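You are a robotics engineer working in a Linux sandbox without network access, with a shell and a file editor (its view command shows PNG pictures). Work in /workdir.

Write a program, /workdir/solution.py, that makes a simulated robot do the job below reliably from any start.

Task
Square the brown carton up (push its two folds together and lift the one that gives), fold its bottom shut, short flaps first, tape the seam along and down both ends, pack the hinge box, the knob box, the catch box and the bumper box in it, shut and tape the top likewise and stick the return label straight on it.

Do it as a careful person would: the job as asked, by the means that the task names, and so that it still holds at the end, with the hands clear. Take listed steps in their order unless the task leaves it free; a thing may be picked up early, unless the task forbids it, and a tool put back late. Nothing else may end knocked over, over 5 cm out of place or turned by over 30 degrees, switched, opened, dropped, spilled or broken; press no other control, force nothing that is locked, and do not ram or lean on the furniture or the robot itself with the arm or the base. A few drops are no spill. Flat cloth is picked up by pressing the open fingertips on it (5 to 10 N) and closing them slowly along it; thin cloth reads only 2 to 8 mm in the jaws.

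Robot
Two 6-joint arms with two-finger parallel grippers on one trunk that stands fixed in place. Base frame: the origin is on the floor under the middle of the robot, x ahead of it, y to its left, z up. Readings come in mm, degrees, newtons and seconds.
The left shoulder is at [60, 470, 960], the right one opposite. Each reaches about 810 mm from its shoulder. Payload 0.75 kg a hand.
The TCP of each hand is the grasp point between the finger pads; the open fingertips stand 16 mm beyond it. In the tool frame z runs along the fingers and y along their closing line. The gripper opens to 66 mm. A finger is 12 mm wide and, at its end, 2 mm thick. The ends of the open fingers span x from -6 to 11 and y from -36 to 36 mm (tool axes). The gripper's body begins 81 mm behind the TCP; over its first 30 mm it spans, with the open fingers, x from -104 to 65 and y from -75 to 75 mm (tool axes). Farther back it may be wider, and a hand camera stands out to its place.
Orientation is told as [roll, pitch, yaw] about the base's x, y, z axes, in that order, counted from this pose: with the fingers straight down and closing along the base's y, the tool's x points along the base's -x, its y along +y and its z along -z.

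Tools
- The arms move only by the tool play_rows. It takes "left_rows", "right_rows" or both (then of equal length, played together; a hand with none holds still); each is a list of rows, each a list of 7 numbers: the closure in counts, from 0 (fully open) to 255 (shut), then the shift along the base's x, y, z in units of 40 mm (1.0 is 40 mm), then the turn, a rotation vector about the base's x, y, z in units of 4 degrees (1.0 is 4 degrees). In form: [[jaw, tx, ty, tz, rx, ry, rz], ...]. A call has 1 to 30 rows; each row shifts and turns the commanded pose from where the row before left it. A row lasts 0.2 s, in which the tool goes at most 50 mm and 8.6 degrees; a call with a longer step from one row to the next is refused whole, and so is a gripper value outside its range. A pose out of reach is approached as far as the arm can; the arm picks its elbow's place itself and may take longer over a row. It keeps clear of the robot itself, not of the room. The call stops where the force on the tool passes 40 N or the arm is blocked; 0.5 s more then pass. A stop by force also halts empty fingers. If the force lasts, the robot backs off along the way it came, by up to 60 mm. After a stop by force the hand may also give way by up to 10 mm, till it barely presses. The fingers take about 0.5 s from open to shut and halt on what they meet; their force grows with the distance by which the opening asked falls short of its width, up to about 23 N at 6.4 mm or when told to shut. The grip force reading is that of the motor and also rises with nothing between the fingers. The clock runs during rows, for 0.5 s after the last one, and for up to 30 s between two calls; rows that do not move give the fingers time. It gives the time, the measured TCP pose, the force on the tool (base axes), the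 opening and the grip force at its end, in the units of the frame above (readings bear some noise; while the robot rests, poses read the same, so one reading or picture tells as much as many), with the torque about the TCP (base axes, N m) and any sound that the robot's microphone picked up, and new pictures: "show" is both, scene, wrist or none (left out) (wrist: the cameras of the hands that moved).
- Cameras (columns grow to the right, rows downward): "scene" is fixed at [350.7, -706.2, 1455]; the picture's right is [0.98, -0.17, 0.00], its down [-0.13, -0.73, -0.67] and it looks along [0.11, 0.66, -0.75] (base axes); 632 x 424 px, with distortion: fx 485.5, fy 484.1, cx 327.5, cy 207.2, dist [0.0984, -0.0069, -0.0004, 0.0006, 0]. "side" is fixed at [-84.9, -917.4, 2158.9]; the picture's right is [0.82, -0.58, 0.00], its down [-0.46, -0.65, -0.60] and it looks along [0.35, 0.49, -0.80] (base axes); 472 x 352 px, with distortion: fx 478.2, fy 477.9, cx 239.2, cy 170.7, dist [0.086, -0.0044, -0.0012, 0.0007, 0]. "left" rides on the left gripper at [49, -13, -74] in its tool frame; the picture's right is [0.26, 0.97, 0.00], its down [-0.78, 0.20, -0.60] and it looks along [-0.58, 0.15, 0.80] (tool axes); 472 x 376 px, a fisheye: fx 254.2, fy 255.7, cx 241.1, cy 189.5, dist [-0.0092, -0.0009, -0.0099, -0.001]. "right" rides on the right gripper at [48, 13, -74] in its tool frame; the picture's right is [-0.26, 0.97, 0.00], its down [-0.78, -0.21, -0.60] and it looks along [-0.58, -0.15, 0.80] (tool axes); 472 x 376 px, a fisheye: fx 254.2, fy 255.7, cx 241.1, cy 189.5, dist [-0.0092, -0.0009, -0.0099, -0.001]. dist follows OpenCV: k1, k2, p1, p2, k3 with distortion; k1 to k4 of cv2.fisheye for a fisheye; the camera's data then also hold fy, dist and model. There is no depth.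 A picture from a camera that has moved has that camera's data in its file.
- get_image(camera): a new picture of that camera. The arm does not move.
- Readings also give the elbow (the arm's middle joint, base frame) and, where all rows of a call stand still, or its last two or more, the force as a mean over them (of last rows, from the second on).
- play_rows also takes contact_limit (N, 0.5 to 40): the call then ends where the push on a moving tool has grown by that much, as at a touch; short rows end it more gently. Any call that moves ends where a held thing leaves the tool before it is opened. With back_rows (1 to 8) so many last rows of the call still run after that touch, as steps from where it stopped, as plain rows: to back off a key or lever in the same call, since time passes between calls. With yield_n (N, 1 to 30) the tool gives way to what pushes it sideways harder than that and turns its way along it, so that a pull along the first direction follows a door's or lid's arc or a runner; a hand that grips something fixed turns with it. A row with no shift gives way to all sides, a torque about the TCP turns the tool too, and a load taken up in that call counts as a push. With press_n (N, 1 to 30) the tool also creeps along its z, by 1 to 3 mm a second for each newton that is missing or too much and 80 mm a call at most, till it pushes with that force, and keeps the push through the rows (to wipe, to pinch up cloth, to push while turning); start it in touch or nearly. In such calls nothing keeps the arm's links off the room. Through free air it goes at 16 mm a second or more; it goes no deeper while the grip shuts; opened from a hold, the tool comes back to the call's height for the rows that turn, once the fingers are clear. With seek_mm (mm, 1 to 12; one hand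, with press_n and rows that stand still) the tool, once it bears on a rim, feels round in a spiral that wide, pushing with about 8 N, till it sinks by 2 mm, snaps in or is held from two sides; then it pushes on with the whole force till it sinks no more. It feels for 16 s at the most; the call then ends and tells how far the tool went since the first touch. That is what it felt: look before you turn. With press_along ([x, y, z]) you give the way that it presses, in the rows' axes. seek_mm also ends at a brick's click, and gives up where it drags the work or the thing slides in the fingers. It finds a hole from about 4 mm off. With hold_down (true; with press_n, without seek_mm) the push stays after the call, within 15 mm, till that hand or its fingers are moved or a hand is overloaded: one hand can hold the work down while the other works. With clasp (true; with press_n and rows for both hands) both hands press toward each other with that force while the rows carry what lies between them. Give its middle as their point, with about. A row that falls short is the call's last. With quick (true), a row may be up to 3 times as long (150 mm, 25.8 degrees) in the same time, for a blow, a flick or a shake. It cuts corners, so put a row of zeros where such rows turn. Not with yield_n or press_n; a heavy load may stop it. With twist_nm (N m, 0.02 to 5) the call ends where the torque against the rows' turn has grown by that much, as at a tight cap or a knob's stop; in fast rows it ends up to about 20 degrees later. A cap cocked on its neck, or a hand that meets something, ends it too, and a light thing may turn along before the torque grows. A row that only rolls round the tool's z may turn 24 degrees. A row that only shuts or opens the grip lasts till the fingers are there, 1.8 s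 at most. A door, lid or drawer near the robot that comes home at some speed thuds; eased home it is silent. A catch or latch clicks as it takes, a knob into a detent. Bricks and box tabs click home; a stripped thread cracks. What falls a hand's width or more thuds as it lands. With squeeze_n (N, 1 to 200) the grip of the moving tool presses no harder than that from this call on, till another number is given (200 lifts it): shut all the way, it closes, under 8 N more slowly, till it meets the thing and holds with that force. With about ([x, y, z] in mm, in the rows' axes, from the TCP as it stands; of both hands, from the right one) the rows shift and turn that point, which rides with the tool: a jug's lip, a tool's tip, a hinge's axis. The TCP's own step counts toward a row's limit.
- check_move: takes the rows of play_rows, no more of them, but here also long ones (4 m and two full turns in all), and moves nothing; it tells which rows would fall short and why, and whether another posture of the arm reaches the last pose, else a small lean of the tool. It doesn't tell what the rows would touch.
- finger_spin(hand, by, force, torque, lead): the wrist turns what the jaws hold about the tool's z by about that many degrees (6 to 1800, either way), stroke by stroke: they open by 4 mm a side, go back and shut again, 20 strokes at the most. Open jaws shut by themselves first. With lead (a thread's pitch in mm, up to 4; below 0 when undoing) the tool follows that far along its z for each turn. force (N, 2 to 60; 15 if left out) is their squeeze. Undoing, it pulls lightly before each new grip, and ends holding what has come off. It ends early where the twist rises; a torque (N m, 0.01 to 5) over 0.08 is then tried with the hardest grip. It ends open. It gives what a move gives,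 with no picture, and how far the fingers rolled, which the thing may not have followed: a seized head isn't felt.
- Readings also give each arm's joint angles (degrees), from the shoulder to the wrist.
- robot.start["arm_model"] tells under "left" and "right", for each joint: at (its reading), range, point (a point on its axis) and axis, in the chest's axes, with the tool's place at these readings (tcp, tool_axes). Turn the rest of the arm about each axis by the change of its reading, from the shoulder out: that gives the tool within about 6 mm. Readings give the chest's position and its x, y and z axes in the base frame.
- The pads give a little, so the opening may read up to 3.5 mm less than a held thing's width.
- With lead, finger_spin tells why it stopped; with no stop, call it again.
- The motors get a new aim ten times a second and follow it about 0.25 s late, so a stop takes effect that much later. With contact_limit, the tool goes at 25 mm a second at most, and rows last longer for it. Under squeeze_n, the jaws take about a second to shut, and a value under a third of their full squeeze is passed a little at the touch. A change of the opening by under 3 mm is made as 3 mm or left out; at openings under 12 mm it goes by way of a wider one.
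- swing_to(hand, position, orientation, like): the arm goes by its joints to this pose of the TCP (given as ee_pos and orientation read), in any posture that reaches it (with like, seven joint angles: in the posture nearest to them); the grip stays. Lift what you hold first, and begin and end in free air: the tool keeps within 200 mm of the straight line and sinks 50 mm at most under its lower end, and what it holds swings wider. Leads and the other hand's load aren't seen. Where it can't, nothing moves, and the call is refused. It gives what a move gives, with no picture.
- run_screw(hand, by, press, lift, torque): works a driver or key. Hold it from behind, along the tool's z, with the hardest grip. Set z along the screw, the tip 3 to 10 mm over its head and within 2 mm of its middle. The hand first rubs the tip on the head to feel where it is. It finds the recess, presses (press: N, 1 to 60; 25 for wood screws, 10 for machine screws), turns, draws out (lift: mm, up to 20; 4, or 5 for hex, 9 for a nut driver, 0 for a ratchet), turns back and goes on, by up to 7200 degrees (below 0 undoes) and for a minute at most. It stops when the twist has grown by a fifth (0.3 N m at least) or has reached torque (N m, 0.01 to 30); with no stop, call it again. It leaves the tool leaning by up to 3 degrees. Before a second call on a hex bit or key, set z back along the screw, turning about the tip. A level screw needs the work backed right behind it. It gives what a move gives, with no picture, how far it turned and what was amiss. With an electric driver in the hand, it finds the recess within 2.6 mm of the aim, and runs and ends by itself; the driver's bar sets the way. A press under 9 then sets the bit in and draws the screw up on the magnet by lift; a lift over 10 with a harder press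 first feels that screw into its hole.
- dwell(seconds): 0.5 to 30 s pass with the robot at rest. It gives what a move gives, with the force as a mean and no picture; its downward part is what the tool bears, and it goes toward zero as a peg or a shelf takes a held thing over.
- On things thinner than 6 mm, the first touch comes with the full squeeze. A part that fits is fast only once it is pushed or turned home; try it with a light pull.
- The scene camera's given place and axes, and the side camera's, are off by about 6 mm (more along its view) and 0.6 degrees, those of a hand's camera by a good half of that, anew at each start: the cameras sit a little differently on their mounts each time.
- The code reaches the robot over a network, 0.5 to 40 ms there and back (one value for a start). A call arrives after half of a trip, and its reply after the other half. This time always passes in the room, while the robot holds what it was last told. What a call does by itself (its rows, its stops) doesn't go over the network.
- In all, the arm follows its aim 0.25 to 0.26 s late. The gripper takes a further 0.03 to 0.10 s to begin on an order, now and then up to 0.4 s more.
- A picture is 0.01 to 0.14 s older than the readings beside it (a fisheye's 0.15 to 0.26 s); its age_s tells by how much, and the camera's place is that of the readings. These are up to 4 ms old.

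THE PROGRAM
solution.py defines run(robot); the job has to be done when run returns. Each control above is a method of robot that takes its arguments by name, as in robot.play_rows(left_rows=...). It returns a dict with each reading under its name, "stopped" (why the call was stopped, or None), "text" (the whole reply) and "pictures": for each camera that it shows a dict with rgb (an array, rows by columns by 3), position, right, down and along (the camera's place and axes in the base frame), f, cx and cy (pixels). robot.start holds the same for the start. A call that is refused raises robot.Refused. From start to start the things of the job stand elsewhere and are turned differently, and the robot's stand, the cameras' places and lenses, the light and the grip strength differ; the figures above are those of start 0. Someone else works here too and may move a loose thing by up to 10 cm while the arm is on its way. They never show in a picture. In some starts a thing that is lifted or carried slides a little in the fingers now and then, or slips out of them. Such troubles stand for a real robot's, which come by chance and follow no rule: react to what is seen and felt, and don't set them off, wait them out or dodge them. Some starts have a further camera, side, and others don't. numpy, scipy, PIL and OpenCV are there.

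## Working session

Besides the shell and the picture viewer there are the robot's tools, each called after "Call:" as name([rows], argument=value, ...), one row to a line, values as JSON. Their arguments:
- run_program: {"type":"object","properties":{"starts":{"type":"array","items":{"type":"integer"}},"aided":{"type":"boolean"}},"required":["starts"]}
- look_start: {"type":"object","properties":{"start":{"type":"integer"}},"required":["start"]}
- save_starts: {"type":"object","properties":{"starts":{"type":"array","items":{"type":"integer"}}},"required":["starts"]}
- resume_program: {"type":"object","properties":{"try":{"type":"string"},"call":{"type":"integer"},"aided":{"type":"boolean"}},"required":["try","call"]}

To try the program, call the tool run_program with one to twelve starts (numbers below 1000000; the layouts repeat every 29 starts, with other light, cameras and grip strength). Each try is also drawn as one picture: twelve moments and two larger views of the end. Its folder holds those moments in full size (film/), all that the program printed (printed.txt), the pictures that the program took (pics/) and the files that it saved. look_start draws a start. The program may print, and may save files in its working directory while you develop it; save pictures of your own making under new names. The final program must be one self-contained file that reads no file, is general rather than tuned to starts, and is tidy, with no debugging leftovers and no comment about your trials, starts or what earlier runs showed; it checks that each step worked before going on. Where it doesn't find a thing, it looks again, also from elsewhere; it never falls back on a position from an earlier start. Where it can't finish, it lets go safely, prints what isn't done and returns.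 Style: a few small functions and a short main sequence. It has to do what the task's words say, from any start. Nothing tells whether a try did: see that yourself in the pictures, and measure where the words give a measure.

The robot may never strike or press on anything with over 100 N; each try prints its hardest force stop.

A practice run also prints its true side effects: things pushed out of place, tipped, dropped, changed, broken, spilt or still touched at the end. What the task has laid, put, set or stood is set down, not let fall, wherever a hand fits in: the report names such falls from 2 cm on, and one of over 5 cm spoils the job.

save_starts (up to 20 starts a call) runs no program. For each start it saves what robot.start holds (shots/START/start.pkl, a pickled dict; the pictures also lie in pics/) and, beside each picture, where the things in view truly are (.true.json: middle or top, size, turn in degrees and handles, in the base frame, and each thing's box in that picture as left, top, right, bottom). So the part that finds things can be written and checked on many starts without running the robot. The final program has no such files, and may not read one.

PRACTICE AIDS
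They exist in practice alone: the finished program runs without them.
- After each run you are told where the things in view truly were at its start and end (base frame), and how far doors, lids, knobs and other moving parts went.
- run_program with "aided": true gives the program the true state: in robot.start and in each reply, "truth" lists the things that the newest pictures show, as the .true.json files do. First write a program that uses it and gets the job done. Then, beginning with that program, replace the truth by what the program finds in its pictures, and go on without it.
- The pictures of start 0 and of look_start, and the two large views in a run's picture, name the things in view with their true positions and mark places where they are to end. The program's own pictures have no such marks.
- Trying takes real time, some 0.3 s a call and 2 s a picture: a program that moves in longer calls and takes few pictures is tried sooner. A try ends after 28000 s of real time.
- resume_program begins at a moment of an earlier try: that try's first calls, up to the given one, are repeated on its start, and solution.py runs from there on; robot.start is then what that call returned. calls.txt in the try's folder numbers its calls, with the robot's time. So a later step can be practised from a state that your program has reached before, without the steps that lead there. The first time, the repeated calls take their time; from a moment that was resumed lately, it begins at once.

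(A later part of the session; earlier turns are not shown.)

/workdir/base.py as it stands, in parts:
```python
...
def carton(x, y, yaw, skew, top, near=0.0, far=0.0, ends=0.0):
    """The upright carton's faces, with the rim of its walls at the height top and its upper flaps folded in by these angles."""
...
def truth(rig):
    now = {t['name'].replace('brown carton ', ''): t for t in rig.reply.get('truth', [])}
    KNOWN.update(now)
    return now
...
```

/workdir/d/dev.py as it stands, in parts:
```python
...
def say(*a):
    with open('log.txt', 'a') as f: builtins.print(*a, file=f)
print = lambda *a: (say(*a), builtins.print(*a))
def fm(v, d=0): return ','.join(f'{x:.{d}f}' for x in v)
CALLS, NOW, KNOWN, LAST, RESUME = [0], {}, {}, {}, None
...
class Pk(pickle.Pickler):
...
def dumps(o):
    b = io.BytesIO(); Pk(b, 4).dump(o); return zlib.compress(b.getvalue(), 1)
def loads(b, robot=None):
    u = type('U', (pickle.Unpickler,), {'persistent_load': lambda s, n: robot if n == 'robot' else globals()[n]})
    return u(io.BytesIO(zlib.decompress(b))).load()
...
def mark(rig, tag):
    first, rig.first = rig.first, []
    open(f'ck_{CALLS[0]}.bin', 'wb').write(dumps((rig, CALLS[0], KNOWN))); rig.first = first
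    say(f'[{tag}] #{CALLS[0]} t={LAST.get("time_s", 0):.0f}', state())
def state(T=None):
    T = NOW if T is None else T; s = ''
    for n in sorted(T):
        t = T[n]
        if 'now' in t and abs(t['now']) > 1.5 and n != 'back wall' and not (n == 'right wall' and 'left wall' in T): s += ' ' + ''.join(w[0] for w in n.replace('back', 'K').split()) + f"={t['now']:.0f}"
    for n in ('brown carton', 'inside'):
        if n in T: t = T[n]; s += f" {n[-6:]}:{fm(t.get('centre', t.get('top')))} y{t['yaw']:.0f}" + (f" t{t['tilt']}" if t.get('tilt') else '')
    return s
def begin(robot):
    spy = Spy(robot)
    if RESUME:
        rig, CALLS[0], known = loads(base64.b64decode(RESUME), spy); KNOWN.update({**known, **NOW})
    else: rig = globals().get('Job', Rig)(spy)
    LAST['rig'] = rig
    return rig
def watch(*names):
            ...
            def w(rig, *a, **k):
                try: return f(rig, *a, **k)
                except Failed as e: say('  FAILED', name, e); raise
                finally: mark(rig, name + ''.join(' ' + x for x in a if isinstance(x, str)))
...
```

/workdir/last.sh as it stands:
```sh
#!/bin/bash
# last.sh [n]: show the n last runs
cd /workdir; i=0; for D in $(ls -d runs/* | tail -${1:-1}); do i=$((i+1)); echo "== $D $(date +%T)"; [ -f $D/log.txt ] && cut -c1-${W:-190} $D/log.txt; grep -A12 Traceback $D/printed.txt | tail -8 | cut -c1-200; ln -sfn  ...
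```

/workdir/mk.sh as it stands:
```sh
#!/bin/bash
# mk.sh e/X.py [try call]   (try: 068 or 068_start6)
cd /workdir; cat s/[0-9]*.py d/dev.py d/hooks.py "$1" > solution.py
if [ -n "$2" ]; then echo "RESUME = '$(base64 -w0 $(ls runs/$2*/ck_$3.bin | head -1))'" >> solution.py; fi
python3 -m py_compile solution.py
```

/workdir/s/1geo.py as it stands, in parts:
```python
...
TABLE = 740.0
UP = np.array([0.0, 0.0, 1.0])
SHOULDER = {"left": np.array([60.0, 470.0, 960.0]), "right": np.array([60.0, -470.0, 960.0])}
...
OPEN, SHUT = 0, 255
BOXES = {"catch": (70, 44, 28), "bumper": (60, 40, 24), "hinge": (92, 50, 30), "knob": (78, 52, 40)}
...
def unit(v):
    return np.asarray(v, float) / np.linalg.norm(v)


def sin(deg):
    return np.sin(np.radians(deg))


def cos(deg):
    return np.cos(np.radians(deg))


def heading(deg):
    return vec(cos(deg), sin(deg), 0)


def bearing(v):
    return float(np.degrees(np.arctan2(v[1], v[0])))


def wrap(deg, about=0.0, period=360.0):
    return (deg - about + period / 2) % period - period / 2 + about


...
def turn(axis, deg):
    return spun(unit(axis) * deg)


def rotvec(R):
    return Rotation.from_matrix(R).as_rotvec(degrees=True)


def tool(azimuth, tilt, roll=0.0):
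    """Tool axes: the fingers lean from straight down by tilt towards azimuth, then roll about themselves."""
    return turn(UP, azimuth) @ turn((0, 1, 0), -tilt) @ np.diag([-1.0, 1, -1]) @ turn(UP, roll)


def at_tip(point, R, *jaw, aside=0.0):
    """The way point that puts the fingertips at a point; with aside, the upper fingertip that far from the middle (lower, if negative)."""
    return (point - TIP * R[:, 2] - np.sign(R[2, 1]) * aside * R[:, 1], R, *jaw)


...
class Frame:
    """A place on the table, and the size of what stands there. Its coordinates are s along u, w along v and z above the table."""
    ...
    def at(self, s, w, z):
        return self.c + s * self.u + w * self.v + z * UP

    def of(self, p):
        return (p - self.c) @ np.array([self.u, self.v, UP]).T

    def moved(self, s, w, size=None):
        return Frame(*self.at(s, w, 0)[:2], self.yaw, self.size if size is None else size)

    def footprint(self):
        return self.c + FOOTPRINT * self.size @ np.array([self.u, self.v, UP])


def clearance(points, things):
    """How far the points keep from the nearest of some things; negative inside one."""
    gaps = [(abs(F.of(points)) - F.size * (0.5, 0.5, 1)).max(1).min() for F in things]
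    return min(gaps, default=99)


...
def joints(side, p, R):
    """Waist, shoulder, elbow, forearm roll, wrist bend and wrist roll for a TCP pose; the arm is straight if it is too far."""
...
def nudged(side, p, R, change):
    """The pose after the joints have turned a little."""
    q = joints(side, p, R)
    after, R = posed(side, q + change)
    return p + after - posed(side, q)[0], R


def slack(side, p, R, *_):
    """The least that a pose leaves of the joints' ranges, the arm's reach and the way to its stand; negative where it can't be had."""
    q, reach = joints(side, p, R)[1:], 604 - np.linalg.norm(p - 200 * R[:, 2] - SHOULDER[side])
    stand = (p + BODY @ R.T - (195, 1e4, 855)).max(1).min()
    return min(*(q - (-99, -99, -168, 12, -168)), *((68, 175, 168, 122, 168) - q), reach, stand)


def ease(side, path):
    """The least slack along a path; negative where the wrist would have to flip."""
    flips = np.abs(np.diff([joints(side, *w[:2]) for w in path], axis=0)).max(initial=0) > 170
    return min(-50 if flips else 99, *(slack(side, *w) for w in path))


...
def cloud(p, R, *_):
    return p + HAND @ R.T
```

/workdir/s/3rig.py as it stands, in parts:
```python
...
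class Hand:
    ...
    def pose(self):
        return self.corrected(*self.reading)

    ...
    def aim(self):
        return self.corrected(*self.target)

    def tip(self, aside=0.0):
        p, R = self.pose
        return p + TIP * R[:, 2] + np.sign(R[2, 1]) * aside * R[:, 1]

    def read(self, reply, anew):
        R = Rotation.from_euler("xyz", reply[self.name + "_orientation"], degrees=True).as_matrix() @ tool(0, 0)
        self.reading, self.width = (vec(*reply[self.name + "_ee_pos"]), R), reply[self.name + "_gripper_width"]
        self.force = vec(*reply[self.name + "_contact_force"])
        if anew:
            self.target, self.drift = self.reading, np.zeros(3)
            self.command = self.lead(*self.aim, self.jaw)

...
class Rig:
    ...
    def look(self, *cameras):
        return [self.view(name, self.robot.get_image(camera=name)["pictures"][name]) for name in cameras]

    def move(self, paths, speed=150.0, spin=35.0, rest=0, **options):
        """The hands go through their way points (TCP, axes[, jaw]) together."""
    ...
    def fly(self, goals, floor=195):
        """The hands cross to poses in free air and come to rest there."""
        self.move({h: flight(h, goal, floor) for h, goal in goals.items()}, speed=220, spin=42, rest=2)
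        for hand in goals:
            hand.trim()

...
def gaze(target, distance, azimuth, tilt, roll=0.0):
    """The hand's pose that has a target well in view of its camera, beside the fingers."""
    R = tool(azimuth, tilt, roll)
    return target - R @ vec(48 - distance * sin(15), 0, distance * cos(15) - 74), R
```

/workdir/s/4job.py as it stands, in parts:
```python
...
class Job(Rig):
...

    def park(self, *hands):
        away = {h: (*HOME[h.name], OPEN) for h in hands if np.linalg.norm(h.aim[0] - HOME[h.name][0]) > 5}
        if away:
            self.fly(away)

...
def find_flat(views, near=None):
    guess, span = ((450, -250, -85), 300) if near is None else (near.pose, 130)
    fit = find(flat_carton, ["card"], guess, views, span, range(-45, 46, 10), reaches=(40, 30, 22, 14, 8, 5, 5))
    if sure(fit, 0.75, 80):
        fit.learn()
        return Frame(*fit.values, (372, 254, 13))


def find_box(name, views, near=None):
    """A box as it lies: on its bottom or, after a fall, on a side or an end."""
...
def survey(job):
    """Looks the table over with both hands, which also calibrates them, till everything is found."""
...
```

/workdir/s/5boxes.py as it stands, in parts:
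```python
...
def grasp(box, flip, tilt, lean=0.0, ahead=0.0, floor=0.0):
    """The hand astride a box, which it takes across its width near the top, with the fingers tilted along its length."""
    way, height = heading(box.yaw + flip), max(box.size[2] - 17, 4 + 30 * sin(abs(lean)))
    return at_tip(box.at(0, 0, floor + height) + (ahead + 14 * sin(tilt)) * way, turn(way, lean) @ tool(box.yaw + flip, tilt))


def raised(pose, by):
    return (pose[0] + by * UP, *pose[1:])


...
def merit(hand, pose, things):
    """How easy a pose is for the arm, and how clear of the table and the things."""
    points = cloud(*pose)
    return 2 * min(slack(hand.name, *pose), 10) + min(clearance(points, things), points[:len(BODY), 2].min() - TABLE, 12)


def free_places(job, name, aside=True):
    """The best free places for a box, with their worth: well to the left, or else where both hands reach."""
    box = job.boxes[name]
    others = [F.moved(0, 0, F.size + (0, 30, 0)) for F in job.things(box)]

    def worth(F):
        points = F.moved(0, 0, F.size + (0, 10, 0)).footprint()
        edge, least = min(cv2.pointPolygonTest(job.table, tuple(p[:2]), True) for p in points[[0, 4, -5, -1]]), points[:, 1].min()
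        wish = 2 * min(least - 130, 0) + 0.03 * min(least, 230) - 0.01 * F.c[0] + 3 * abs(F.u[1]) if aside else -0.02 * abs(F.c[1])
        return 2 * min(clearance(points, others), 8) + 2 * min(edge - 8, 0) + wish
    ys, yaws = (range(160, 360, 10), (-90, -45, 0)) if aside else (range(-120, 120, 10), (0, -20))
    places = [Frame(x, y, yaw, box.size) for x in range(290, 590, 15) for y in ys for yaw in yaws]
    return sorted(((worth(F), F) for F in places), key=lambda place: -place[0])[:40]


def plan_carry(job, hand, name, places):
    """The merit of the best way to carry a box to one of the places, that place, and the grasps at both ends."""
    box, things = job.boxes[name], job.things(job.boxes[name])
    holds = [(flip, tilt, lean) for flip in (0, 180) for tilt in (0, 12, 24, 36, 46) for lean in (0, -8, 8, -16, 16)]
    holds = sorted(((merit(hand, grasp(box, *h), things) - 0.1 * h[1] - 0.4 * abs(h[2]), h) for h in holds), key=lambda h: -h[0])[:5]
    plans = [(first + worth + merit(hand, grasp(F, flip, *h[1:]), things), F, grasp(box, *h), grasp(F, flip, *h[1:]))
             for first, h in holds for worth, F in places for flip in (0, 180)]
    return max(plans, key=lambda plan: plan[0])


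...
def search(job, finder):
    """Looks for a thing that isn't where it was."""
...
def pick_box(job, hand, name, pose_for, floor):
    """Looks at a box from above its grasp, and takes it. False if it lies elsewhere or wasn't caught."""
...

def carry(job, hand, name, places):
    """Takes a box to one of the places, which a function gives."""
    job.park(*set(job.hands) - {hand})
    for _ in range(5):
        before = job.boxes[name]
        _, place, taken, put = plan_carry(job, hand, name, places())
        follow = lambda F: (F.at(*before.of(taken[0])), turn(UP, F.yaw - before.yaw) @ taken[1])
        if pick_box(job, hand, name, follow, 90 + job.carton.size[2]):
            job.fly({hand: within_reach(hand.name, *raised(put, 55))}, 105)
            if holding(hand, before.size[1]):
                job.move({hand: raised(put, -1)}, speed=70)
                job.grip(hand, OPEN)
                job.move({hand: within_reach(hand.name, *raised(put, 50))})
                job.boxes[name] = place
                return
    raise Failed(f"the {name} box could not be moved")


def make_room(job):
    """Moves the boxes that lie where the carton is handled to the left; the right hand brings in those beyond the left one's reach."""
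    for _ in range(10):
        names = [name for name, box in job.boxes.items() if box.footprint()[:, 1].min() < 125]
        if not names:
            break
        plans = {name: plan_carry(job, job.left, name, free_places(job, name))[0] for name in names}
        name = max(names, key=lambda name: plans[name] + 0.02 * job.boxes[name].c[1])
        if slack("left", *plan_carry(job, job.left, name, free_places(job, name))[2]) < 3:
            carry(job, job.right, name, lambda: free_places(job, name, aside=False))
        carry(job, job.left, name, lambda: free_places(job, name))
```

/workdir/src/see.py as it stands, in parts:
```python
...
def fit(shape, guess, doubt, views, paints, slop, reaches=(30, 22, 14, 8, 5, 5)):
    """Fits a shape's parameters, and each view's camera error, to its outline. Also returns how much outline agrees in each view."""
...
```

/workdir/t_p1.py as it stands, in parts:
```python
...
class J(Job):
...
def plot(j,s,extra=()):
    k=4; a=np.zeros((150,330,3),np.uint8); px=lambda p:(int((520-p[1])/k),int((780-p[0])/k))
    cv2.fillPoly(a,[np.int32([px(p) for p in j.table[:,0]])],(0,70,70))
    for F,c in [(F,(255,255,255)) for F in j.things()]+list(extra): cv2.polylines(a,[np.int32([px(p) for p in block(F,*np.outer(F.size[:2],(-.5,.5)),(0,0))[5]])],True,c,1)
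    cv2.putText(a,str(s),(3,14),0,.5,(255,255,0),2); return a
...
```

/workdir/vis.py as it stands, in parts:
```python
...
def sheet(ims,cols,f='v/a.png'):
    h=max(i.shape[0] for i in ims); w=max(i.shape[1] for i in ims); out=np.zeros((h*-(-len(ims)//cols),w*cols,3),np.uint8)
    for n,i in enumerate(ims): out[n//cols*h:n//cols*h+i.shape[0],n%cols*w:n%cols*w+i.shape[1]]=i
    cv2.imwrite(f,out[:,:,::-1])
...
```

View /workdir/v/a.png

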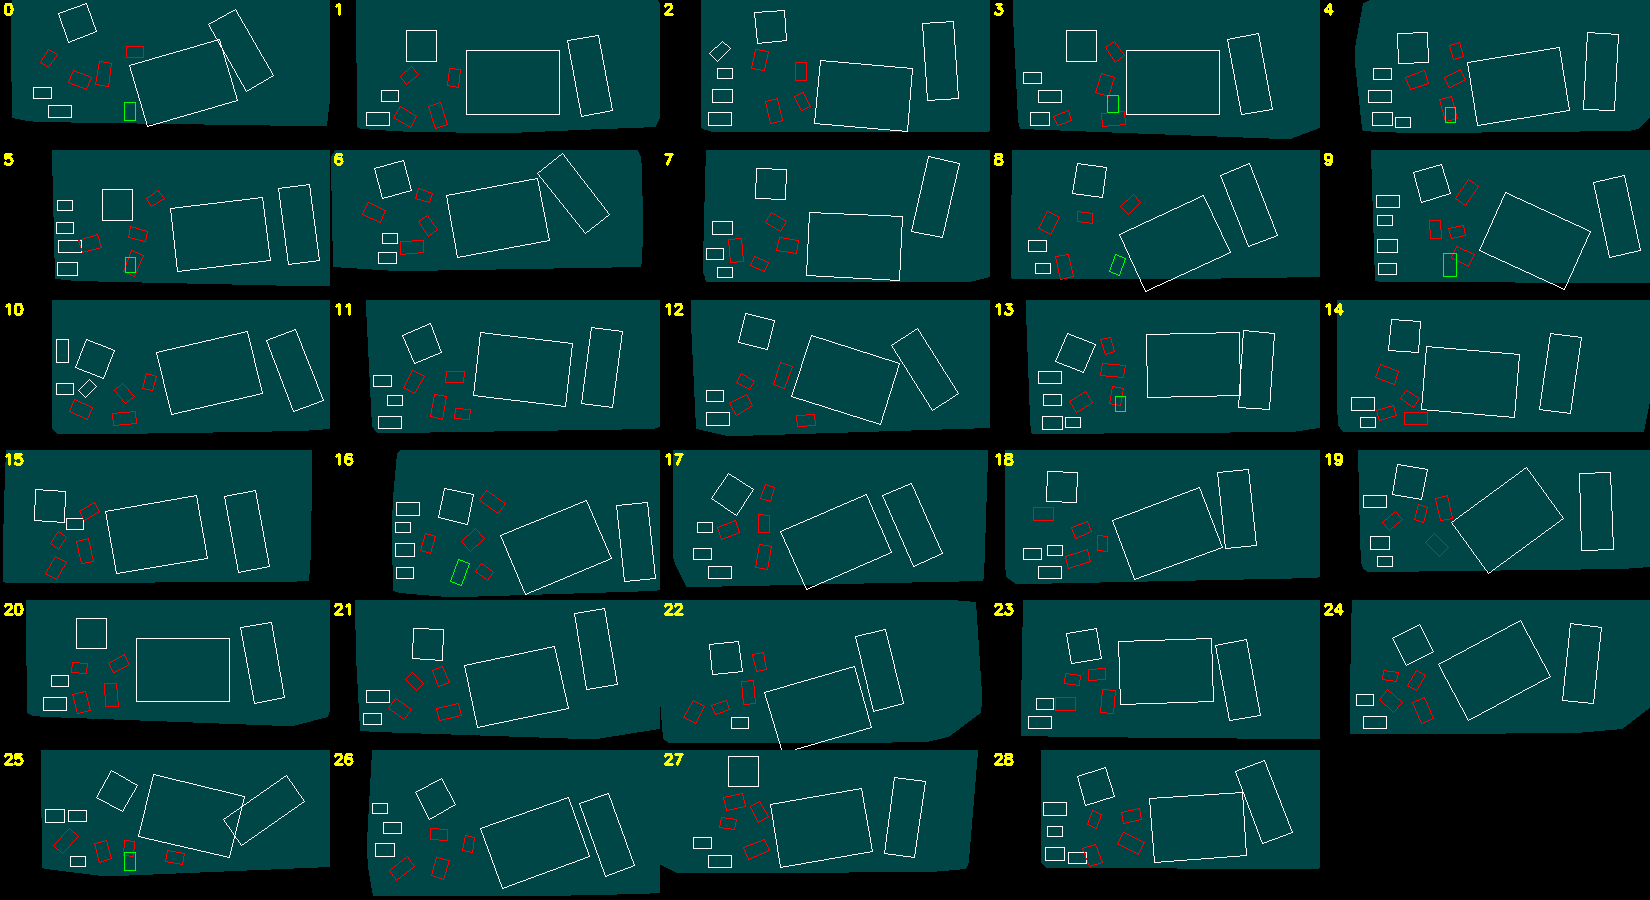

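```bash
cd /workdir; python3 - <<'E'
s=open('s/5boxes.py').read()
a=s.index('def free_places'); b=s.index('def plan_carry')
s=s[:a]+'''def free_places(job, name):
    """The best free places for a box on the left part of the table, with their worth."""
    box = job.boxes[name]
    others = [F.moved(0, 0, F.size + (0, 30, 0)) for F in job.things(box)]

    def worth(F):
        points = F.moved(0, 0, F.size + (0, 10, 0)).footprint()
        least = points[:, 1].min()
        wish = 2 * min(least - 130, 0) + 0.03 * min(least, 230) - 0.01 * F.c[0] + 3 * abs(F.u[1])
        return 2 * min(clearance(points, others), 8) + 2 * min(job.inside(points[[0, 4, -5, -1]]) - 8, 0) + wish
    places = [Frame(x, y, yaw, box.size) for x in range(290, 590, 15) for y in range(160, 360, 10) for yaw in (-90, -45, 0)]
    return sorted(((worth(F), F) for F in places), key=lambda place: -place[0])[:40]


'''+s[b:]
a=s.index('def make_room')
s=s[:a]+'''def drag(job, point, by, depth):
    """Presses the fingertips of the nearer hand on a point of a thing, and slides it over the table."""
    hand = min(job.hands, key=lambda h: max(np.linalg.norm(p - SHOULDER[h.name]) for p in (point, point + by)))
    job.park(*set(job.hands) - {hand})
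    stroke = [point + 35 * UP, point - depth * UP, point + by - depth * UP, point + by + 35 * UP]
    ways = [[at_tip(p, tool(bearing(point - SHOULDER[hand.name]), tilt), SHUT) for p in stroke] for tilt in (0, 12, 24, 36, 46)]
    way = max(ways, key=lambda way: min(ease(hand.name, way), 12))
    job.fly({hand: way[0]}, 110)
    job.move({hand: way[1:]}, speed=60)


def draw_nearer(job, name):
    """Slides a box along a free way towards the left arm."""
    box = job.boxes[name]
    after = lambda by: Frame(*(box.pose + by), box.size)
    room = lambda by: min(clearance(after(k * by).footprint(), job.things(box)) for k in (0.3, 0.6, 1, 1.2))
    by = max((90 * heading(a) for a in range(60, 220, 10)), key=lambda by: min(room(by), 15) + min(job.inside([box.c + by]), 70)
             - 0.2 * np.linalg.norm(box.c + by - SHOULDER["left"]))
    drag(job, box.at(0, 0, box.size[2]), by, 9)
    job.park(*job.hands)
    job.fly({job.left: gaze(box.c + by, 380, bearing(box.c + by - SHOULDER["left"]), 30)})
    job.boxes[name] = find_box(name, job.look("left"), after(by)) or search(job, lambda views: find_box(name, views))


def make_room(job):
    """Moves the boxes that lie where the carton is handled to the left, the easiest first."""
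    for _ in BOXES:
        names = [name for name, box in job.boxes.items() if box.footprint()[:, 1].min() < 120]
        if names:
            name = max(names, key=lambda n: plan_carry(job, n, free_places(job, n))[0] + 0.02 * job.boxes[n].c[1])
            carry(job, name, lambda: free_places(job, name))
'''
s=s.replace('''def plan_carry(job, hand, name, places):
    """The merit of the best way to carry a box to one of the places, that place, and the grasps at both ends."""
    box, things = job.boxes[name], job.things(job.boxes[name])''','''def plan_carry(job, name, places):
    """The merit of the left hand's best way to carry a box to one of the places, that place, and the grasps at both ends."""
    hand, box, things = job.left, job.boxes[name], job.things(job.boxes[name])''')
s=s.replace('''def carry(job, hand, name, places):
    """Takes a box to one of the places, which a function gives."""
    job.park(*set(job.hands) - {hand})
    for _ in range(5):
        before = job.boxes[name]
        _, place, taken, put = plan_carry(job, hand, name, places())
        follow = lambda F: (F.at(*before.of(taken[0])), turn(UP, F.yaw - before.yaw) @ taken[1])
        if pick_box(''','''def carry(job, name, places):
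    """The left hand takes a box to one of the places, which a function gives."""
    hand = job.left
    job.park(job.right)
    for _ in range(8):
        before = job.boxes[name]
        _, place, taken, put = plan_carry(job, name, places())
        follow = lambda F: (F.at(*before.of(taken[0])), turn(UP, F.yaw - before.yaw) @ taken[1])
        if slack("left", *taken) < 6:
            draw_nearer(job, name)
        elif pick_box(''')
s=s.replace("for tilt in (0, 12, 24, 36, 46) for lean in (0, -8, 8, -16, 16)]","for tilt in (0, 12, 24, 36) for lean in (0, -8, 8)]")
s=s.replace("way, height = heading(box.yaw + flip), max(box.size[2] - 17, 4 + 30 * sin(abs(lean)))","way, height = heading(box.yaw + flip), max(box.size[2] - 17, 7 + 0.3 * abs(lean))")
open('s/5boxes.py','w').write(s)
s=open('s/4job.py').read()
s=s.replace('''    def park(''','''    def inside(self, points):
        """How far the points keep from the table's edge."""
        return min(cv2.pointPolygonTest(self.table, tuple(p[:2]), True) for p in points)

    def park(''')
open('s/4job.py','w').write(s)
E
cat > s/6carton.py <<'E'


# ---------------------------------------------------------------- squaring the carton

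def wedging(F, lean):
    """The left fingers before the flat carton's near edge, shut to a wedge that slips between its two layers."""
    return at_tip(F.at(-60, -137, 0), tool(F.yaw + 90, 43, 90) @ turn((0, 1, 0), lean), SHUT)


def lifting(F, twist, tilt, roll):
    """The right hand's lower finger beside the right fold, and then on the arc that this fold makes."""
    points = [(201, 0)] + [(33 + 142 * cos(a), 2 + 142 * sin(a)) for a in (12, 25, 40, 55, 70, 85, 100, 115, 125, 135)]
    return [at_tip(F.at(s, -62, z), tool(F.yaw + 180 - twist, tilt, roll), OPEN, aside=-33) for s, z in points]


def plan_square(job, F):
    """The merit of squaring the carton at this place, and the best ways for both hands."""
    things = job.things(job.carton)
    left = max((min(merit(job.left, wedging(F, lean), things), 2 * slack("left", *raised(wedging(F, lean), -8))) - 0.1 * abs(lean - 20), lean)
               for lean in (10, 20, 30, 40))
    ways = [(lifting(F, twist, tilt, roll), 0.1 * abs(twist - 20) + 0.2 * abs(tilt - 40)) for twist in (20, 40, 0) for tilt in (40, 32) for roll in (90, -90)]
    right = max(((min(merit(job.right, way[0], things), 12 + 2 * ease("right", way[::5])) - cost, way) for way, cost in ways), key=lambda w: w[0])
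    room = clearance(F.moved(-30, 0, F.size + (60, 0, 0)).footprint(), things)
    firm = min(job.inside([F.at(-60, -137, 0), F.at(201, -62, 0)]), 635 - F.footprint()[:, 0].max())
    return min(left[0], right[0], 20 + room, 15 + firm), wedging(F, left[1]), right[1]


def best_shift(job):
    """The least shift that brings the flat carton to where it can be squared with ease."""
    F, best = job.carton, (-np.inf, None)
    for by in sorted((vec(x, y, 0) for x in range(-90, 151, 15) for y in range(-90, 271, 15)), key=np.linalg.norm):
        cost = 0.02 * np.linalg.norm(by) + 3 * any(by)
        if 24 - cost > best[0]:
            best = max(best, (min(plan_square(job, Frame(*(F.pose + by), F.size))[0], 24) - cost, by), key=lambda b: b[0])
    return best[1]
E
cat > t_p2.py <<'E'
from t_p1 import *
JS=loads(open('v/jobs.bin','rb').read()); ims=[]
R=tool(0,43,90)@turn((0,1,0),20); print(R[:,2])
for s in range(29):
    j=J(); j.__dict__.update(JS[s]); t=time.time(); m0=plan_square(j,j.carton)[0]; by=best_shift(j); F=Frame(*(j.carton.pose+by),j.carton.size); m,l,r=plan_square(j,F); th=j.things(j.carton)
    print(s,'%.0fs'%(time.time()-t),'%.0f'%m0,by[:2],F.pose.round(),'%.0f'%m,'L %d %d'%(slack('left',*l),clearance(cloud(*l),th)),'R %d %d'%(ease('right',r),clearance(cloud(*r[0]),th)))
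    ims.append(plot(j,s,[(F,(0,255,0))]))
sheet(ims,5)
E
python3 t_p2.py
```

```text
[ 0.6  0.3 -0.7]
0 9s -299 [ 30. 225.] [477.  11. -74.] -9 L 0 145 R 24 78
1 8s -133 [ 45. 225.] [495.  15. -90.] -6 L 4 61 R 12 129
2 8s -240 [105. 255.] [501. -40. -95.] -2 L 8 143 R 11 166
3 8s -133 [ 45. 225.] [495.  15. -90.] -6 L 4 72 R 12 131
4 8s -346 [ 60. 270.] [494.  -5. -81.] -7 L 3 105 R 23 175
5 8s -495 [ 45. 270.] [488. -91. -83.] -15 L -5 128 R 18 167
6 8s -143 [-15. 150.] [492.  -1. -80.] -1 L 3 86 R 23 82
7 8s -188 [ 90. 135.] [ 485. -123.  -93.] -7 L 0 181 R 11 57
8 8s -381 [ 60. 270.] [466.  51. -65.] -9 L 0 127 R 19 143
9 8s -164 [ 45. 120.] [ 461. -220. -114.] -6 L 0 237 R 3 138
10 8s -488 [  0. 255.] [488. -63. -77.] -20 L -7 150 R 23 160
11 8s -176 [  0. 120.] [ 502. -131.  -96.] -3 L 0 196 R 11 57
12 8s -34 [15. 30.] [ 475. -193. -108.] -6 L 0 130 R 7 48
13 8s -337 [-30. 195.] [ 490. -100.  -89.] -6 L 0 155 R 15 67
14 8s -43 [ 45. -30.] [ 497. -112.  -95.] 5 L 4 169 R 13 -6
15 8s -66 [45. 90.] [486. -16. -80.] -3 L 0 88 R 23 61
16 8s -684 [ 15. 270.] [ 406. -114.  -68.] -151 L -74 175 R 21 162
17 8s -302 [ 45. 270.] [457.  86. -67.] -10 L 1 130 R 12 123
18 8s -291 [ 30. 225.] [475.  35. -70.] -9 L 0 168 R 20 98
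19 8s -541 [-45. 270.] [454.  40. -54.] -24 L -10 199 R 13 211
20 8s -153 [  0. 225.] [500.  15. -90.] -6 L 6 49 R 12 149
21 8s -275 [ 60. 195.] [491. -30. -78.] -9 L 2 135 R 24 111
22 8s -217 [135. 210.] [475.  97. -74.] -11 L 3 17 R 8 57
23 9s -118 [  0. 120.] [494. -65. -88.] -6 L 3 138 R 17 37
24 9s -362 [-45. 225.] [452.  47. -62.] -15 L -5 135 R 20 147
25 9s -113 [-30. 180.] [ 485.  -66. -103.] -4 L 5 88 R 18 49
26 9s -496 [ 75. 270.] [483. -30. -70.] -22 L -7 136 R 26 107
27 9s -68 [30. 75.] [498. -50. -80.] -5 L 2 205 R 23 23
28 9s -381 [ 15. 270.] [486. -43. -86.] -7 L 0 100 R 18 154
```

```bash
cd /workdir; sed -i 's/@ turn((0, 1, 0), lean), SHUT)/@ turn((0, 1, 0), -lean), SHUT)/' s/6carton.py; python3 t_p2.py
```

```text
[ 0.6  0.3 -0.7]
0 9s -78 [45. 90.] [ 492. -124.  -74.] -24 L -7 244 R 18 6
1 8s -44 [60. 30.] [ 510. -180.  -90.] 13 L 10 137 R 10 5
2 8s -114 [90. 75.] [ 486. -220.  -95.] 7 L 7 226 R 11 28
3 9s -44 [60. 30.] [ 510. -180.  -90.] 13 L 10 137 R 10 6
4 9s -89 [ 60. 195.] [494. -80. -81.] -12 L -3 128 R 21 108
5 8s -166 [ 60. 195.] [ 503. -166.  -83.] -8 L 0 113 R 20 106
6 8s -16 [0. 0.] [ 507. -151.  -80.] -16 L 0 168 R 28 10
7 9s -127 [105.  45.] [ 500. -213.  -93.] 8 L 6 172 R 14 16
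8 10s -159 [ 75. 120.] [481. -99. -65.] -38 L -15 208 R 25 41
9 10s -21 [30. 60.] [ 446. -280. -114.] 9 L 5 214 R 13 78
10 10s -154 [ 15. 150.] [ 503. -168.  -77.] -19 L -6 204 R 25 82
11 10s -4 [-15.  45.] [ 487. -206.  -96.] 9 L 7 219 R 6 10
12 9s 13 [0. 0.] [ 460. -223. -108.] 13 L 6 118 R 9 33
13 9s -52 [-15. 105.] [ 505. -190.  -89.] 9 L 8 155 R 12 5
14 9s -30 [ 45. -30.] [ 497. -112.  -95.] 12 L 10 116 R 13 -6
15 9s -70 [60.  0.] [ 501. -106.  -80.] -8 L 1 126 R 14 5
16 9s -350 [105. 240.] [ 496. -144.  -68.] -35 L -16 109 R 25 122
17 8s -141 [ 75. 105.] [487. -79. -67.] -28 L -12 199 R 26 18
18 8s -78 [45. 90.] [ 490. -100.  -70.] -24 L -9 225 R 28 7
19 8s -214 [-30. 180.] [469. -50. -54.] -43 L -19 210 R 15 120
20 8s 5 [0. 0.] [ 500. -210.  -90.] 5 L 5 142 R 12 0
21 8s -91 [75. 60.] [ 506. -165.  -78.] -19 L -2 178 R 25 11
22 9s -224 [150.  15.] [490. -98. -74.] -24 L -7 140 R 30 -37
23 9s -4 [15. 15.] [ 509. -170.  -88.] 4 L 9 156 R 23 -14
24 9s -74 [-15. 105.] [482. -73. -62.] -34 L -15 202 R 21 72
25 8s -32 [-30.  30.] [ 485. -216. -103.] -2 L 9 130 R 13 7
26 8s -161 [ 90. 165.] [ 498. -135.  -70.] -31 L -11 161 R 26 35
27 8s -43 [30.  0.] [ 498. -125.  -80.] -6 L -1 170 R 27 -4
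28 8s -62 [ 45. 105.] [ 516. -208.  -86.] -5 L 1 160 R 21 23
```

```bash
cd /workdir; cat > d/hooks.py <<'E'
def _flat():
    t = KNOWN['back wall']; u = unit(np.cross(UP, t['axis'])); u *= -np.sign(u[1]); c = vec(*t['centre']) - 75 * u
    return vec(*c[:2], bearing(u))
def _obj(n):
    t = KNOWN.get(n); return t and vec(*t.get('centre', t.get('top'))[:2], t['yaw'])
FINDS = [0]
_find = find
def find(*a, **k):
    f = _find(*a, **k); LAST['fit'] = f
    return f
def hook_find(name, truth):
    if name not in globals(): return
    f = globals()[name]
    def w(*a, **k):
        FINDS[0] += 1; blob = dumps((name, a, k, NOW)); r = f(*a, **k); fit = LAST['fit']
        open(f'find_{CALLS[0]}_{FINDS[0]}.bin', 'wb').write(blob)
        try: t = truth(*a)
        except Exception: t = None
        F = r[0] if isinstance(r, tuple) else r
        d = None if t is None or F is None else F.pose - t
        if d is not None: d[2] = wrap(d[2], 0, 180)
        if F is None or d is None or name not in QUIET or abs(d).max() > 9 or fit.share < 0.8:
            say(f'  #{CALLS[0]}_{FINDS[0]}', name[5:], a[0] if isinstance(a[0], str) else '', F and fm(F.pose), 'err', d is not None and fm(d), '%.2f/%d' % (fit.share, fit.agreed), fm(fit.values[3:]))
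        return r
    globals()[name] = w
QUIET = {'find_box', 'find_gun'}
hook_find('find_flat', lambda *a: _flat())
hook_find('find_box', lambda n, *a: _obj(n + ' box'))
hook_find('find_gun', lambda *a: _obj('blue tape gun'))
hook_find('find_feeder', lambda *a: Frame(*_obj('return label')).moved(0, 26).pose)
def tell(job, tag, F=None, hands='lr'):
    s = f'   {tag} #{CALLS[0]}'
    for h in job.hands:
        if h.name[0] in hands:
            o = (lambda p: F.of(p)) if F else (lambda p: p); z = o(np.zeros(3))
            s += f' {h.name[0]}: tip {fm(o(h.tip()))} e {fm(o(h.pose[0] - h.aim[0]) - z)} F {fm(o(h.force) - z)} w{h.width:.0f} |'
    say(s, state())
def boxes(tag=''):
    say('   ', tag, *[f"{n[0]}:{fm(t['centre'])} y{t['yaw']:.0f}" + (f" t{t['tilt']}" if t['tilt'] else '') for n in BOXES for t in [NOW.get(n + ' box')] if t])
_pick = pick_box
def pick_box(job, hand, name, *a):
    r = _pick(job, hand, name, *a); t = NOW.get(name + ' box')
    say(f'  #{CALLS[0]} pick', hand.name[0], name, r, 'w%.1f' % hand.width, t and ('in tool', fm((vec(*t['centre']) - hand.pose[0]) @ hand.pose[1]), 't', t['tilt'])); return r
watch('survey', 'carry', 'draw_nearer', 'make_room')
E
cat > e/a2.py <<'E'
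def run(robot):
    job = begin(robot); survey(job); make_room(job); job.park(job.left)
    R = job.right
    def see():
        job.fly({R: gaze(job.carton.c, 360, bearing(job.carton.c - SHOULDER['right']), 10)}); job.carton = find_flat(job.look('right', 'scene'), job.carton); say('   true', fm(_flat()))
    see(); F = job.carton
    drag(job, F.at(-75, 0, 10), vec(40, 100, 0), 12); see(); F = job.carton
    drag(job, F.at(-165, 0, 10), vec(60, 20, 0), 12); see(); F = job.carton
    for depth in (12, 5):
        W = lambda z, a: at_tip(F.at(-40, 0, z), tool(30 + a, 0), OPEN)
        job.fly({R: W(45, 0)}, 110); job.move({R: [W(10 - depth, 0), W(10 - depth, -25)]}, speed=60, spin=15); tell(job, 'tw', F, 'r'); job.move({R: W(45, -25)}); see(); F = job.carton
    mark(job, 'end')
E
./mk.sh e/a2.py
```

```text
(no output)
```

Call:
run_program(starts=[16], aided=true)

```text
start 16: the program crashed; ended at 170 s after 80 calls; force stops 1, the hardest at 40 N; side effects: return carton left is still touched; picture: runs/069_start16/film.png
truly, at the start (base frame, mm): brown carton middle [363.0, -314.0, 742.0], turned -68.0 degrees; hinge box middle [572.0, -130.0, 755.0], turned 54.0 degrees; brown carton inside top [322.0, -331.0, 818.0], turned -68.0 degrees; knob box middle [420.0, -51.0, 760.0], turned 133.0 degrees; catch box middle [406.0, 128.0, 754.0], turned -17.0 degrees; bumper box middle [292.0, -99.0, 752.0], turned 52.0 degrees; return label middle [530.0, 22.0, 815.0], turned -102.0 degrees; brown carton left wall middle [350.0, -282.0, 748.0], turned to 2.0 degrees (shut 90.0, open 0.0); brown carton left bottom flap middle [271.0, -314.0, 748.0], turned to 0.0 degrees (shut 90.0, open 0.0); brown carton front bottom flap middle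 [281.0, -348.0, 742.0], turned to 0.0 degrees (shut 90.0, open 0.0); brown carton back wall middle [420.0, -453.0, 751.0], turned to 178.0 degrees (shut 90.0, open 0.0); brown carton left top flap middle [428.0, -249.0, 748.0], turned to 0.0 degrees (shut 90.0, open 0.0); brown carton front top flap middle [445.0, -280.0, 742.0], turned to 0.0 degrees (shut 90.0, open 0.0); brown carton back bottom flap middle [338.0, -487.0, 751.0], turned to 0.0 degrees (shut 90.0, open 0.0); brown carton back top flap middle [503.0, -419.0, 751.0], turned to 0.0 degrees (shut 90.0, open 0.0); brown carton right wall middle [434.0, -486.0, 744.0], turned to 2.0 degrees (shut 90.0, open 0.0)
truly, at the end (base frame, mm): brown carton middle [366.0, -312.0, 742.0], turned -68.0 degrees; hinge box middle [557.0, 192.0, 755.0], turned 90.0 degrees; brown carton inside top [324.0, -329.0, 818.0], turned -68.0 degrees; knob box middle [377.0, 191.0, 760.0], turned 90.0 degrees; catch box middle [287.0, 197.0, 754.0], turned 89.0 degrees; bumper box middle [468.0, 209.0, 752.0], turned -90.0 degrees; return label middle [530.0, 22.0, 815.0], turned -102.0 degrees; brown carton left wall middle [353.0, -280.0, 748.0], turned to 2.0 degrees (shut 90.0, open 0.0); brown carton front top flap middle [448.0, -279.0, 742.0], turned to 0.1 degrees (shut 90.0, open 0.0); brown carton left top flap middle [431.0, -248.0, 748.0], turned to 0.0 degrees (shut 90.0, open 0.0); brown carton front bottom flap middle [283.0, -346.0, 742.0], turned to 0.1 degrees (shut 90.0, open 0.0); brown carton left bottom flap middle [274.0, -312.0, 748.0], turned to 0.0 degrees (shut 90.0, open 0.0); brown carton back wall middle [422.0, -451.0, 751.0], turned to 178.0 degrees (shut 90.0, open 0.0); brown carton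 back top flap middle [505.0, -418.0, 751.0], turned to 0.0 degrees (shut 90.0, open 0.0); brown carton back bottom flap middle [340.0, -485.0, 751.0], turned to 0.0 degrees (shut 90.0, open 0.0); brown carton right wall middle [436.0, -484.0, 744.0], turned to 2.0 degrees (shut 90.0, open 0.0)
truly, parts that move: brown carton left wall turns from 90 (shut) to 0 (open) degrees: 2 at the start, 2 to 2 on the way, 2 at the end; brown carton left bottom flap turns from 90 (shut) to 0 (open) degrees: 0 at the start, 0 to 0 on the way, 0 at the end; brown carton front bottom flap turns from 90 (shut) to 0 (open) degrees: 0 at the start, 0 to 0.1 on the way, 0.1 at the end; brown carton back wall turns from 90 (shut) to 0 (open) degrees: 178 at the start, 178 to 178 on the way, 178 at the end; brown carton left top flap turns from 90 (shut) to 0 (open) degrees: 0 at the start, 0 to 0 on the way, 0 at the end; brown carton front top flap turns from 90 (shut) to 0 (open) degrees: 0 at the start, 0 to 0.1 on the way, 0.1 at the end; brown carton back bottom flap turns from 90 (shut) to 0 (open) degrees: 0 at the start, 0 to 0 on the way, 0 at the end; brown carton back top flap turns from 90 (shut) to 0 (open) degrees: 0 at the start, 0 to 0 on the way, 0 at the end
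Traceback (most recent call last):
  File "solution.py", line 923, in run
    drag(job, F.at(-75, 0, 10), vec(40, 100, 0), 12); see(); F = job.carton
    ~~~~^^^^^^^^^^^^^^^^^^^^^^^^^^^^^^^^^^^^^^^^^^^^
  File "solution.py", line 741, in drag
    job.move({hand: way[1:]}, speed=60)
    ~~~~~~~~^^^^^^^^^^^^^^^^^^^^^^^^^^^
  File "solution.py", line 505, in move
    raise Failed(f"a move was stopped: {stop}")
<run_path>.Failed: a move was stopped: stopped in row 6 (right hand): the force on the tool passed its limit at 40 N (the readings are from after the stop); the commanded pose is now the measured one
```

```bash
cd /workdir; ./last.sh
```

```text
== runs/069_start16 22:54:32
  #14_1 flat  399,-383,-68 err 8,1,-0 0.94/1582 
  #14_6 flat  399,-381,-67 err 8,3,0 0.94/1590 
  #14_7 gun  415,-704,6 err 13,4,1 0.95/144 
  #14_8 feeder  558,24,-101 err 2,7,1 0.82/136 
[survey] #14 t=15  rw=2 carton:363,-314,742 y-68 inside:322,-331,818 y-68
  #21 pick l catch True w43.2 ('in tool', '-2,6,14', 't', 0)
[carry catch] #25 t=46  lw=2 carton:363,-314,742 y-68 inside:322,-331,818 y-68
  #31 pick l knob True w51.3 ('in tool', '2,-7,17', 't', 0)
[carry knob] #35 t=63  lw=2 carton:363,-314,742 y-68 inside:322,-331,818 y-68
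  #41 pick l bumper True w39.4 ('in tool', '-6,-2,12', 't', 1)
[carry bumper] #46 t=85  lw=2 carton:363,-314,742 y-68 inside:322,-331,818 y-68
[draw_nearer hinge] #52 t=106  lw=2 carton:363,-314,742 y-68 inside:322,-331,818 y-68
[draw_nearer hinge] #58 t=124  lw=2 carton:363,-314,742 y-68 inside:322,-331,818 y-68
[draw_nearer hinge] #64 t=142  lw=2 carton:363,-314,742 y-68 inside:322,-331,818 y-68
  #70 pick l hinge True w49.5 ('in tool', '-5,0,14', 't', 0)
[carry hinge] #74 t=158  lw=2 carton:363,-314,742 y-68 inside:322,-331,818 y-68
[make_room] #74 t=158  lw=2 carton:363,-314,742 y-68 inside:322,-331,818 y-68
  #78_16 flat  400,-381,-67 err 8,3,0 0.92/511 
   true 391,-384,-68
  #80 STOP ['drag:8', 'run:6'] stopped in row 6 (right hand): the force on the tool passed its limit at 40 N (the readings are from after the stop); the commande
  File "solution.py", line 923, in run
    drag(job, F.at(-75, 0, 10), vec(40, 100, 0), 12); see(); F = job.carton
    ~~~~^^^^^^^^^^^^^^^^^^^^^^^^^^^^^^^^^^^^^^^^^^^^
  File "solution.py", line 741, in drag
    job.move({hand: way[1:]}, speed=60)
    ~~~~~~~~^^^^^^^^^^^^^^^^^^^^^^^^^^^
  File "solution.py", line 505, in move
    raise Failed(f"a move was stopped: {stop}")
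```

```bash
cd /workdir; cat > t_kp2.py <<'E'
from vis import *
X=[];Y=[]
def jac(side,p,R):
    J=[]
    for e in np.eye(6):
        p1,R1=nudged(side,p,R,0.01*e); J.append(np.r_[(p1-p)/1000/np.radians(.01),rotvec(R1@R.T)/.01])
    return np.array(J)
for D in sorted(glob.glob('runs/0[3-6]*')):
    try: S=[json.loads(l) for l in open(D+'/states.jsonl')]; T={t['call']:t for t in map(json.loads,open(D+'/truth.jsonl'))}
    except Exception: continue
    for side in ('left','right'):
        prev=None
        for s in S:
            t=T.get(s['call'])
            if not t or side+'_ee_pos' not in t or t['fn']!='play_rows' or t['stopped']: prev=None; continue
            p=vec(*t[side+'_ee_pos']); R=Rotation.from_euler('xyz',t[side+'_orientation'],degrees=True).as_matrix()@tool(0,0)
            q=joints(side,p,R); qc=joints(side,np.array(s[side][2]),np.array(s[side][3])); tau=jac(side,p,R)@np.r_[t[side+'_contact_force'],t[side+'_ft_torque']]
            cur=(wrap(qc-q),tau,p)
            if prev is not None and 2<np.linalg.norm(p-prev[2])<60 and q[4]>25: X.append(cur[0]-prev[0]); Y.append(cur[1]-prev[1])
            prev=cur
X=np.radians(X);Y=np.array(Y); print(len(X))
for i in range(6):
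    m=abs(Y[:,i])>np.percentile(abs(Y[:,i]),70); r=-Y[m,i]/X[m,i]; print(i,np.percentile(r,(25,50,75)))
E
python3 t_kp2.py; python3 - <<'E'
import json
for l in open('/workdir/runs/069_start16/truth.jsonl'):
    t=json.loads(l)
    if t['call'] in (48,49,54,55,60,61,79,80): print(t['call'],t['where'][0],t['hands'],t.get('right_ee_pos'),t.get('left_ee_pos'),t.get('right_contact_force'),[(x['centre'],x['yaw']) for x in t['truth'] if x['name']=='hinge box'])
E
```

```text
260
0 [ 72.2 117.8 306.3]
1 [ 69.6 106.2 266.2]
2 [ 94.2 192.3 338.2]
3 [-20.1  76.  131. ]
4 [-344.8 -106.2  391.7]
5 [ 7.1  9.4 13.9]
48 drag:7 ['r'] [570.6, -133.7, 822.3] [333.7, 294.0, 1021.5] [0.5, 0.6, 2.4] [([572.0, -130.0, 755.0], 54.0)]
49 drag:8 ['r'] [489.1, -105.6, 820.6] [333.6, 294.1, 1021.4] [-0.7, 0.5, -4.0] [([497.0, -103.0, 755.0], 53.0)]
54 drag:7 ['r'] [497.4, -103.7, 823.8] [336.3, 293.0, 1021.7] [1.2, 1.2, 2.6] [([497.0, -103.0, 755.0], 53.0)]
55 drag:8 ['r'] [414.8, -72.4, 821.9] [336.0, 293.2, 1021.7] [-0.3, 0.7, -4.0] [([426.0, -75.0, 755.0], 52.0)]
60 drag:7 ['r'] [428.1, -78.0, 823.3] [334.2, 294.5, 1022.2] [1.3, 1.0, 1.4] [([426.0, -75.0, 755.0], 52.0)]
61 drag:8 ['r'] [384.5, 0.8, 822.3] [334.0, 294.6, 1022.3] [0.2, 0.2, -3.9] [([394.0, -3.0, 755.0], 51.0)]
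79 drag:7 ['r'] [367.9, -315.5, 804.0] [332.4, 290.4, 1024.3] [-0.3, 0.0, 2.3] [([557.0, 192.0, 755.0], 90.0)]
80 drag:8 ['r'] [370.9, -313.2, 767.1] [332.4, 290.4, 1024.3] [1.9, 1.1, 4.1] [([557.0, 192.0, 755.0], 90.0)]
```

```bash
cd /workdir; cat > e/a3.py <<'E'
def jac(side,p,R):
    return np.array([np.r_[(p1-p)/1000/np.radians(.01),rotvec(R1@R.T)/.01] for e in np.eye(6) for p1,R1 in [nudged(side,p,R,0.01*e)]])
def run(robot):
    job = begin(robot); job.park(job.left); R = job.right; out=[]
    def rec():
        q=joints('right',*R.reading); qc=joints('right',*R.command[:2]); out.append(np.r_[wrap(qc-q),jac('right',*R.reading)@np.r_[R.force,LAST['right_ft_torque']]].tolist())
    W=lambda x,y,z: at_tip(vec(400+x,-70+y,TABLE+z),tool(10,25),SHUT)
    job.fly({R:W(0,0,30)})
    for w in ((0,0,5),(0,0,-4),(0,0,-10),(0,0,-16),(6,0,-16),(12,0,-16),(0,0,-16),(-8,0,-16),(0,8,-16),(0,18,-16),(0,0,-16),(0,-14,-16),(0,0,-8),(0,0,20)):
        job.move({R:W(*w)},speed=50,rest=3); rec(); tell(job,str(w),None,'r')
    json.dump(out,open('k.json','w'))
    def see():
        job.fly({R: gaze(job.carton.c, 360, bearing(job.carton.c - SHOULDER['right']), 10)}); job.carton = find_flat(job.look('right', 'scene'), job.carton); say('   true', fm(_flat()))
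    F = job.carton
    drag(job, F.at(-75, 0, 10), vec(40, 100, 0), 5); see(); F = job.carton
    drag(job, F.at(-165, 0, 10), vec(60, 20, 0), 7); see(); F = job.carton
    for depth in (7, 4):
        W = lambda z, a: at_tip(F.at(-40, 0, z), tool(30 + a, 0), OPEN)
        job.fly({R: W(45, 0)}, 110); job.move({R: [W(10 - depth, 0), W(10 - depth, -25)]}, speed=60, spin=15); tell(job, 'tw', F, 'r'); job.move({R: W(45, -25)}); see(); F = job.carton
    mark(job, 'end')
E
./mk.sh e/a3.py 069 74
```

```text
(no output)
```

Call:
resume_program(try="069_start16", call=74, aided=true)

```text
start 16: the program crashed; ended at 172 s after 6 calls; force stops 1, the hardest at 40 N; side effects: none; picture: runs/070_start16/film.png
truly, at the start (base frame, mm): brown carton middle [363.0, -314.0, 742.0], turned -68.0 degrees; hinge box middle [572.0, -130.0, 755.0], turned 54.0 degrees; brown carton inside top [322.0, -331.0, 818.0], turned -68.0 degrees; knob box middle [420.0, -51.0, 760.0], turned 133.0 degrees; catch box middle [406.0, 128.0, 754.0], turned -17.0 degrees; bumper box middle [292.0, -99.0, 752.0], turned 52.0 degrees; return label middle [530.0, 22.0, 815.0], turned -102.0 degrees; brown carton left wall middle [350.0, -282.0, 748.0], turned to 2.0 degrees (shut 90.0, open 0.0); brown carton left bottom flap middle [271.0, -314.0, 748.0], turned to 0.0 degrees (shut 90.0, open 0.0); brown carton front bottom flap middle [281.0, -348.0, 742.0], turned to 0.0 degrees (shut 90.0, open 0.0); brown carton back wall middle [420.0, -453.0, 751.0], turned to 178.0 degrees (shut 90.0, open 0.0); brown carton left top flap middle [428.0, -249.0, 748.0], turned to 0.0 degrees (shut 90.0, open 0.0); brown carton front top flap middle [445.0, -280.0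, 742.0], turned to 0.0 degrees (shut 90.0, open 0.0); brown carton back bottom flap middle [338.0, -487.0, 751.0], turned to 0.0 degrees (shut 90.0, open 0.0); brown carton back top flap middle [503.0, -419.0, 751.0], turned to 0.0 degrees (shut 90.0, open 0.0); brown carton right wall middle [434.0, -486.0, 744.0], turned to 2.0 degrees (shut 90.0, open 0.0)
truly, at the end (base frame, mm): brown carton middle [363.0, -314.0, 742.0], turned -68.0 degrees; hinge box middle [557.0, 192.0, 755.0], turned 90.0 degrees; brown carton inside top [322.0, -331.0, 818.0], turned -68.0 degrees; knob box middle [377.0, 191.0, 760.0], turned 90.0 degrees; catch box middle [287.0, 197.0, 754.0], turned 89.0 degrees; bumper box middle [468.0, 209.0, 752.0], turned -90.0 degrees; return label middle [530.0, 22.0, 815.0], turned -102.0 degrees; brown carton left top flap middle [428.0, -249.0, 748.0], turned to 0.0 degrees (shut 90.0, open 0.0); label feeder middle [556.0, 17.0, 777.0], turned -102.0 degrees; brown carton left wall middle [350.0, -282.0, 748.0], turned to 2.0 degrees (shut 90.0, open 0.0); brown carton front top flap middle [445.0, -280.0, 742.0], turned to 0.0 degrees (shut 90.0, open 0.0); brown carton left bottom flap middle [271.0, -314.0, 748.0], turned to 0.0 degrees (shut 90.0, open 0.0); brown carton front bottom flap middle [281.0, -348.0, 742.0], turned to 0.0 degrees (shut 90.0, open 0.0); brown carton back top flap middle [503.0, -419.0, 751.0], turned to 0.0 degrees (shut 90.0, open 0.0); brown carton back wall middle [420.0, -453.0, 751.0], turned to 178.0 degrees (shut 90.0, open 0.0); brown carton right top flap middle [512.0, -453.0, 744.0], turned to -0.0 degrees (shut 90.0, open 0.0)
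truly, parts that move: brown carton left wall turns from 90 (shut) to 0 (open) degrees: 2 at the start, 2 to 2 on the way, 2 at the end; brown carton left bottom flap turns from 90 (shut) to 0 (open) degrees: 0 at the start, 0 to 0 on the way, 0 at the end; brown carton front bottom flap turns from 90 (shut) to 0 (open) degrees: 0 at the start, 0 to 0 on the way, 0 at the end; brown carton back wall turns from 90 (shut) to 0 (open) degrees: 178 at the start, 178 to 178 on the way, 178 at the end; brown carton left top flap turns from 90 (shut) to 0 (open) degrees: 0 at the start, 0 to 0 on the way, 0 at the end; brown carton front top flap turns from 90 (shut) to 0 (open) degrees: 0 at the start, 0 to 0 on the way, 0 at the end; brown carton back bottom flap turns from 90 (shut) to 0 (open) degrees: 0 at the start, 0 to 0 on the way, 0 at the end; brown carton back top flap turns from 90 (shut) to 0 (open) degrees: 0 at the start, 0 to 0 on the way, 0 at the end
Traceback (most recent call last):
  File "solution.py", line 926, in run
    job.move({R:W(*w)},speed=50,rest=3); rec(); tell(job,str(w),None,'r')
    ~~~~~~~~^^^^^^^^^^^^^^^^^^^^^^^^^^^
  File "solution.py", line 505, in move
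    raise Failed(f"a move was stopped: {stop}")
<run_path>.Failed: a move was stopped: stopped in row 3 (right hand): the force on the tool passed its limit at 40 N (the readings are from after the stop); the commanded pose is now the measured one
```

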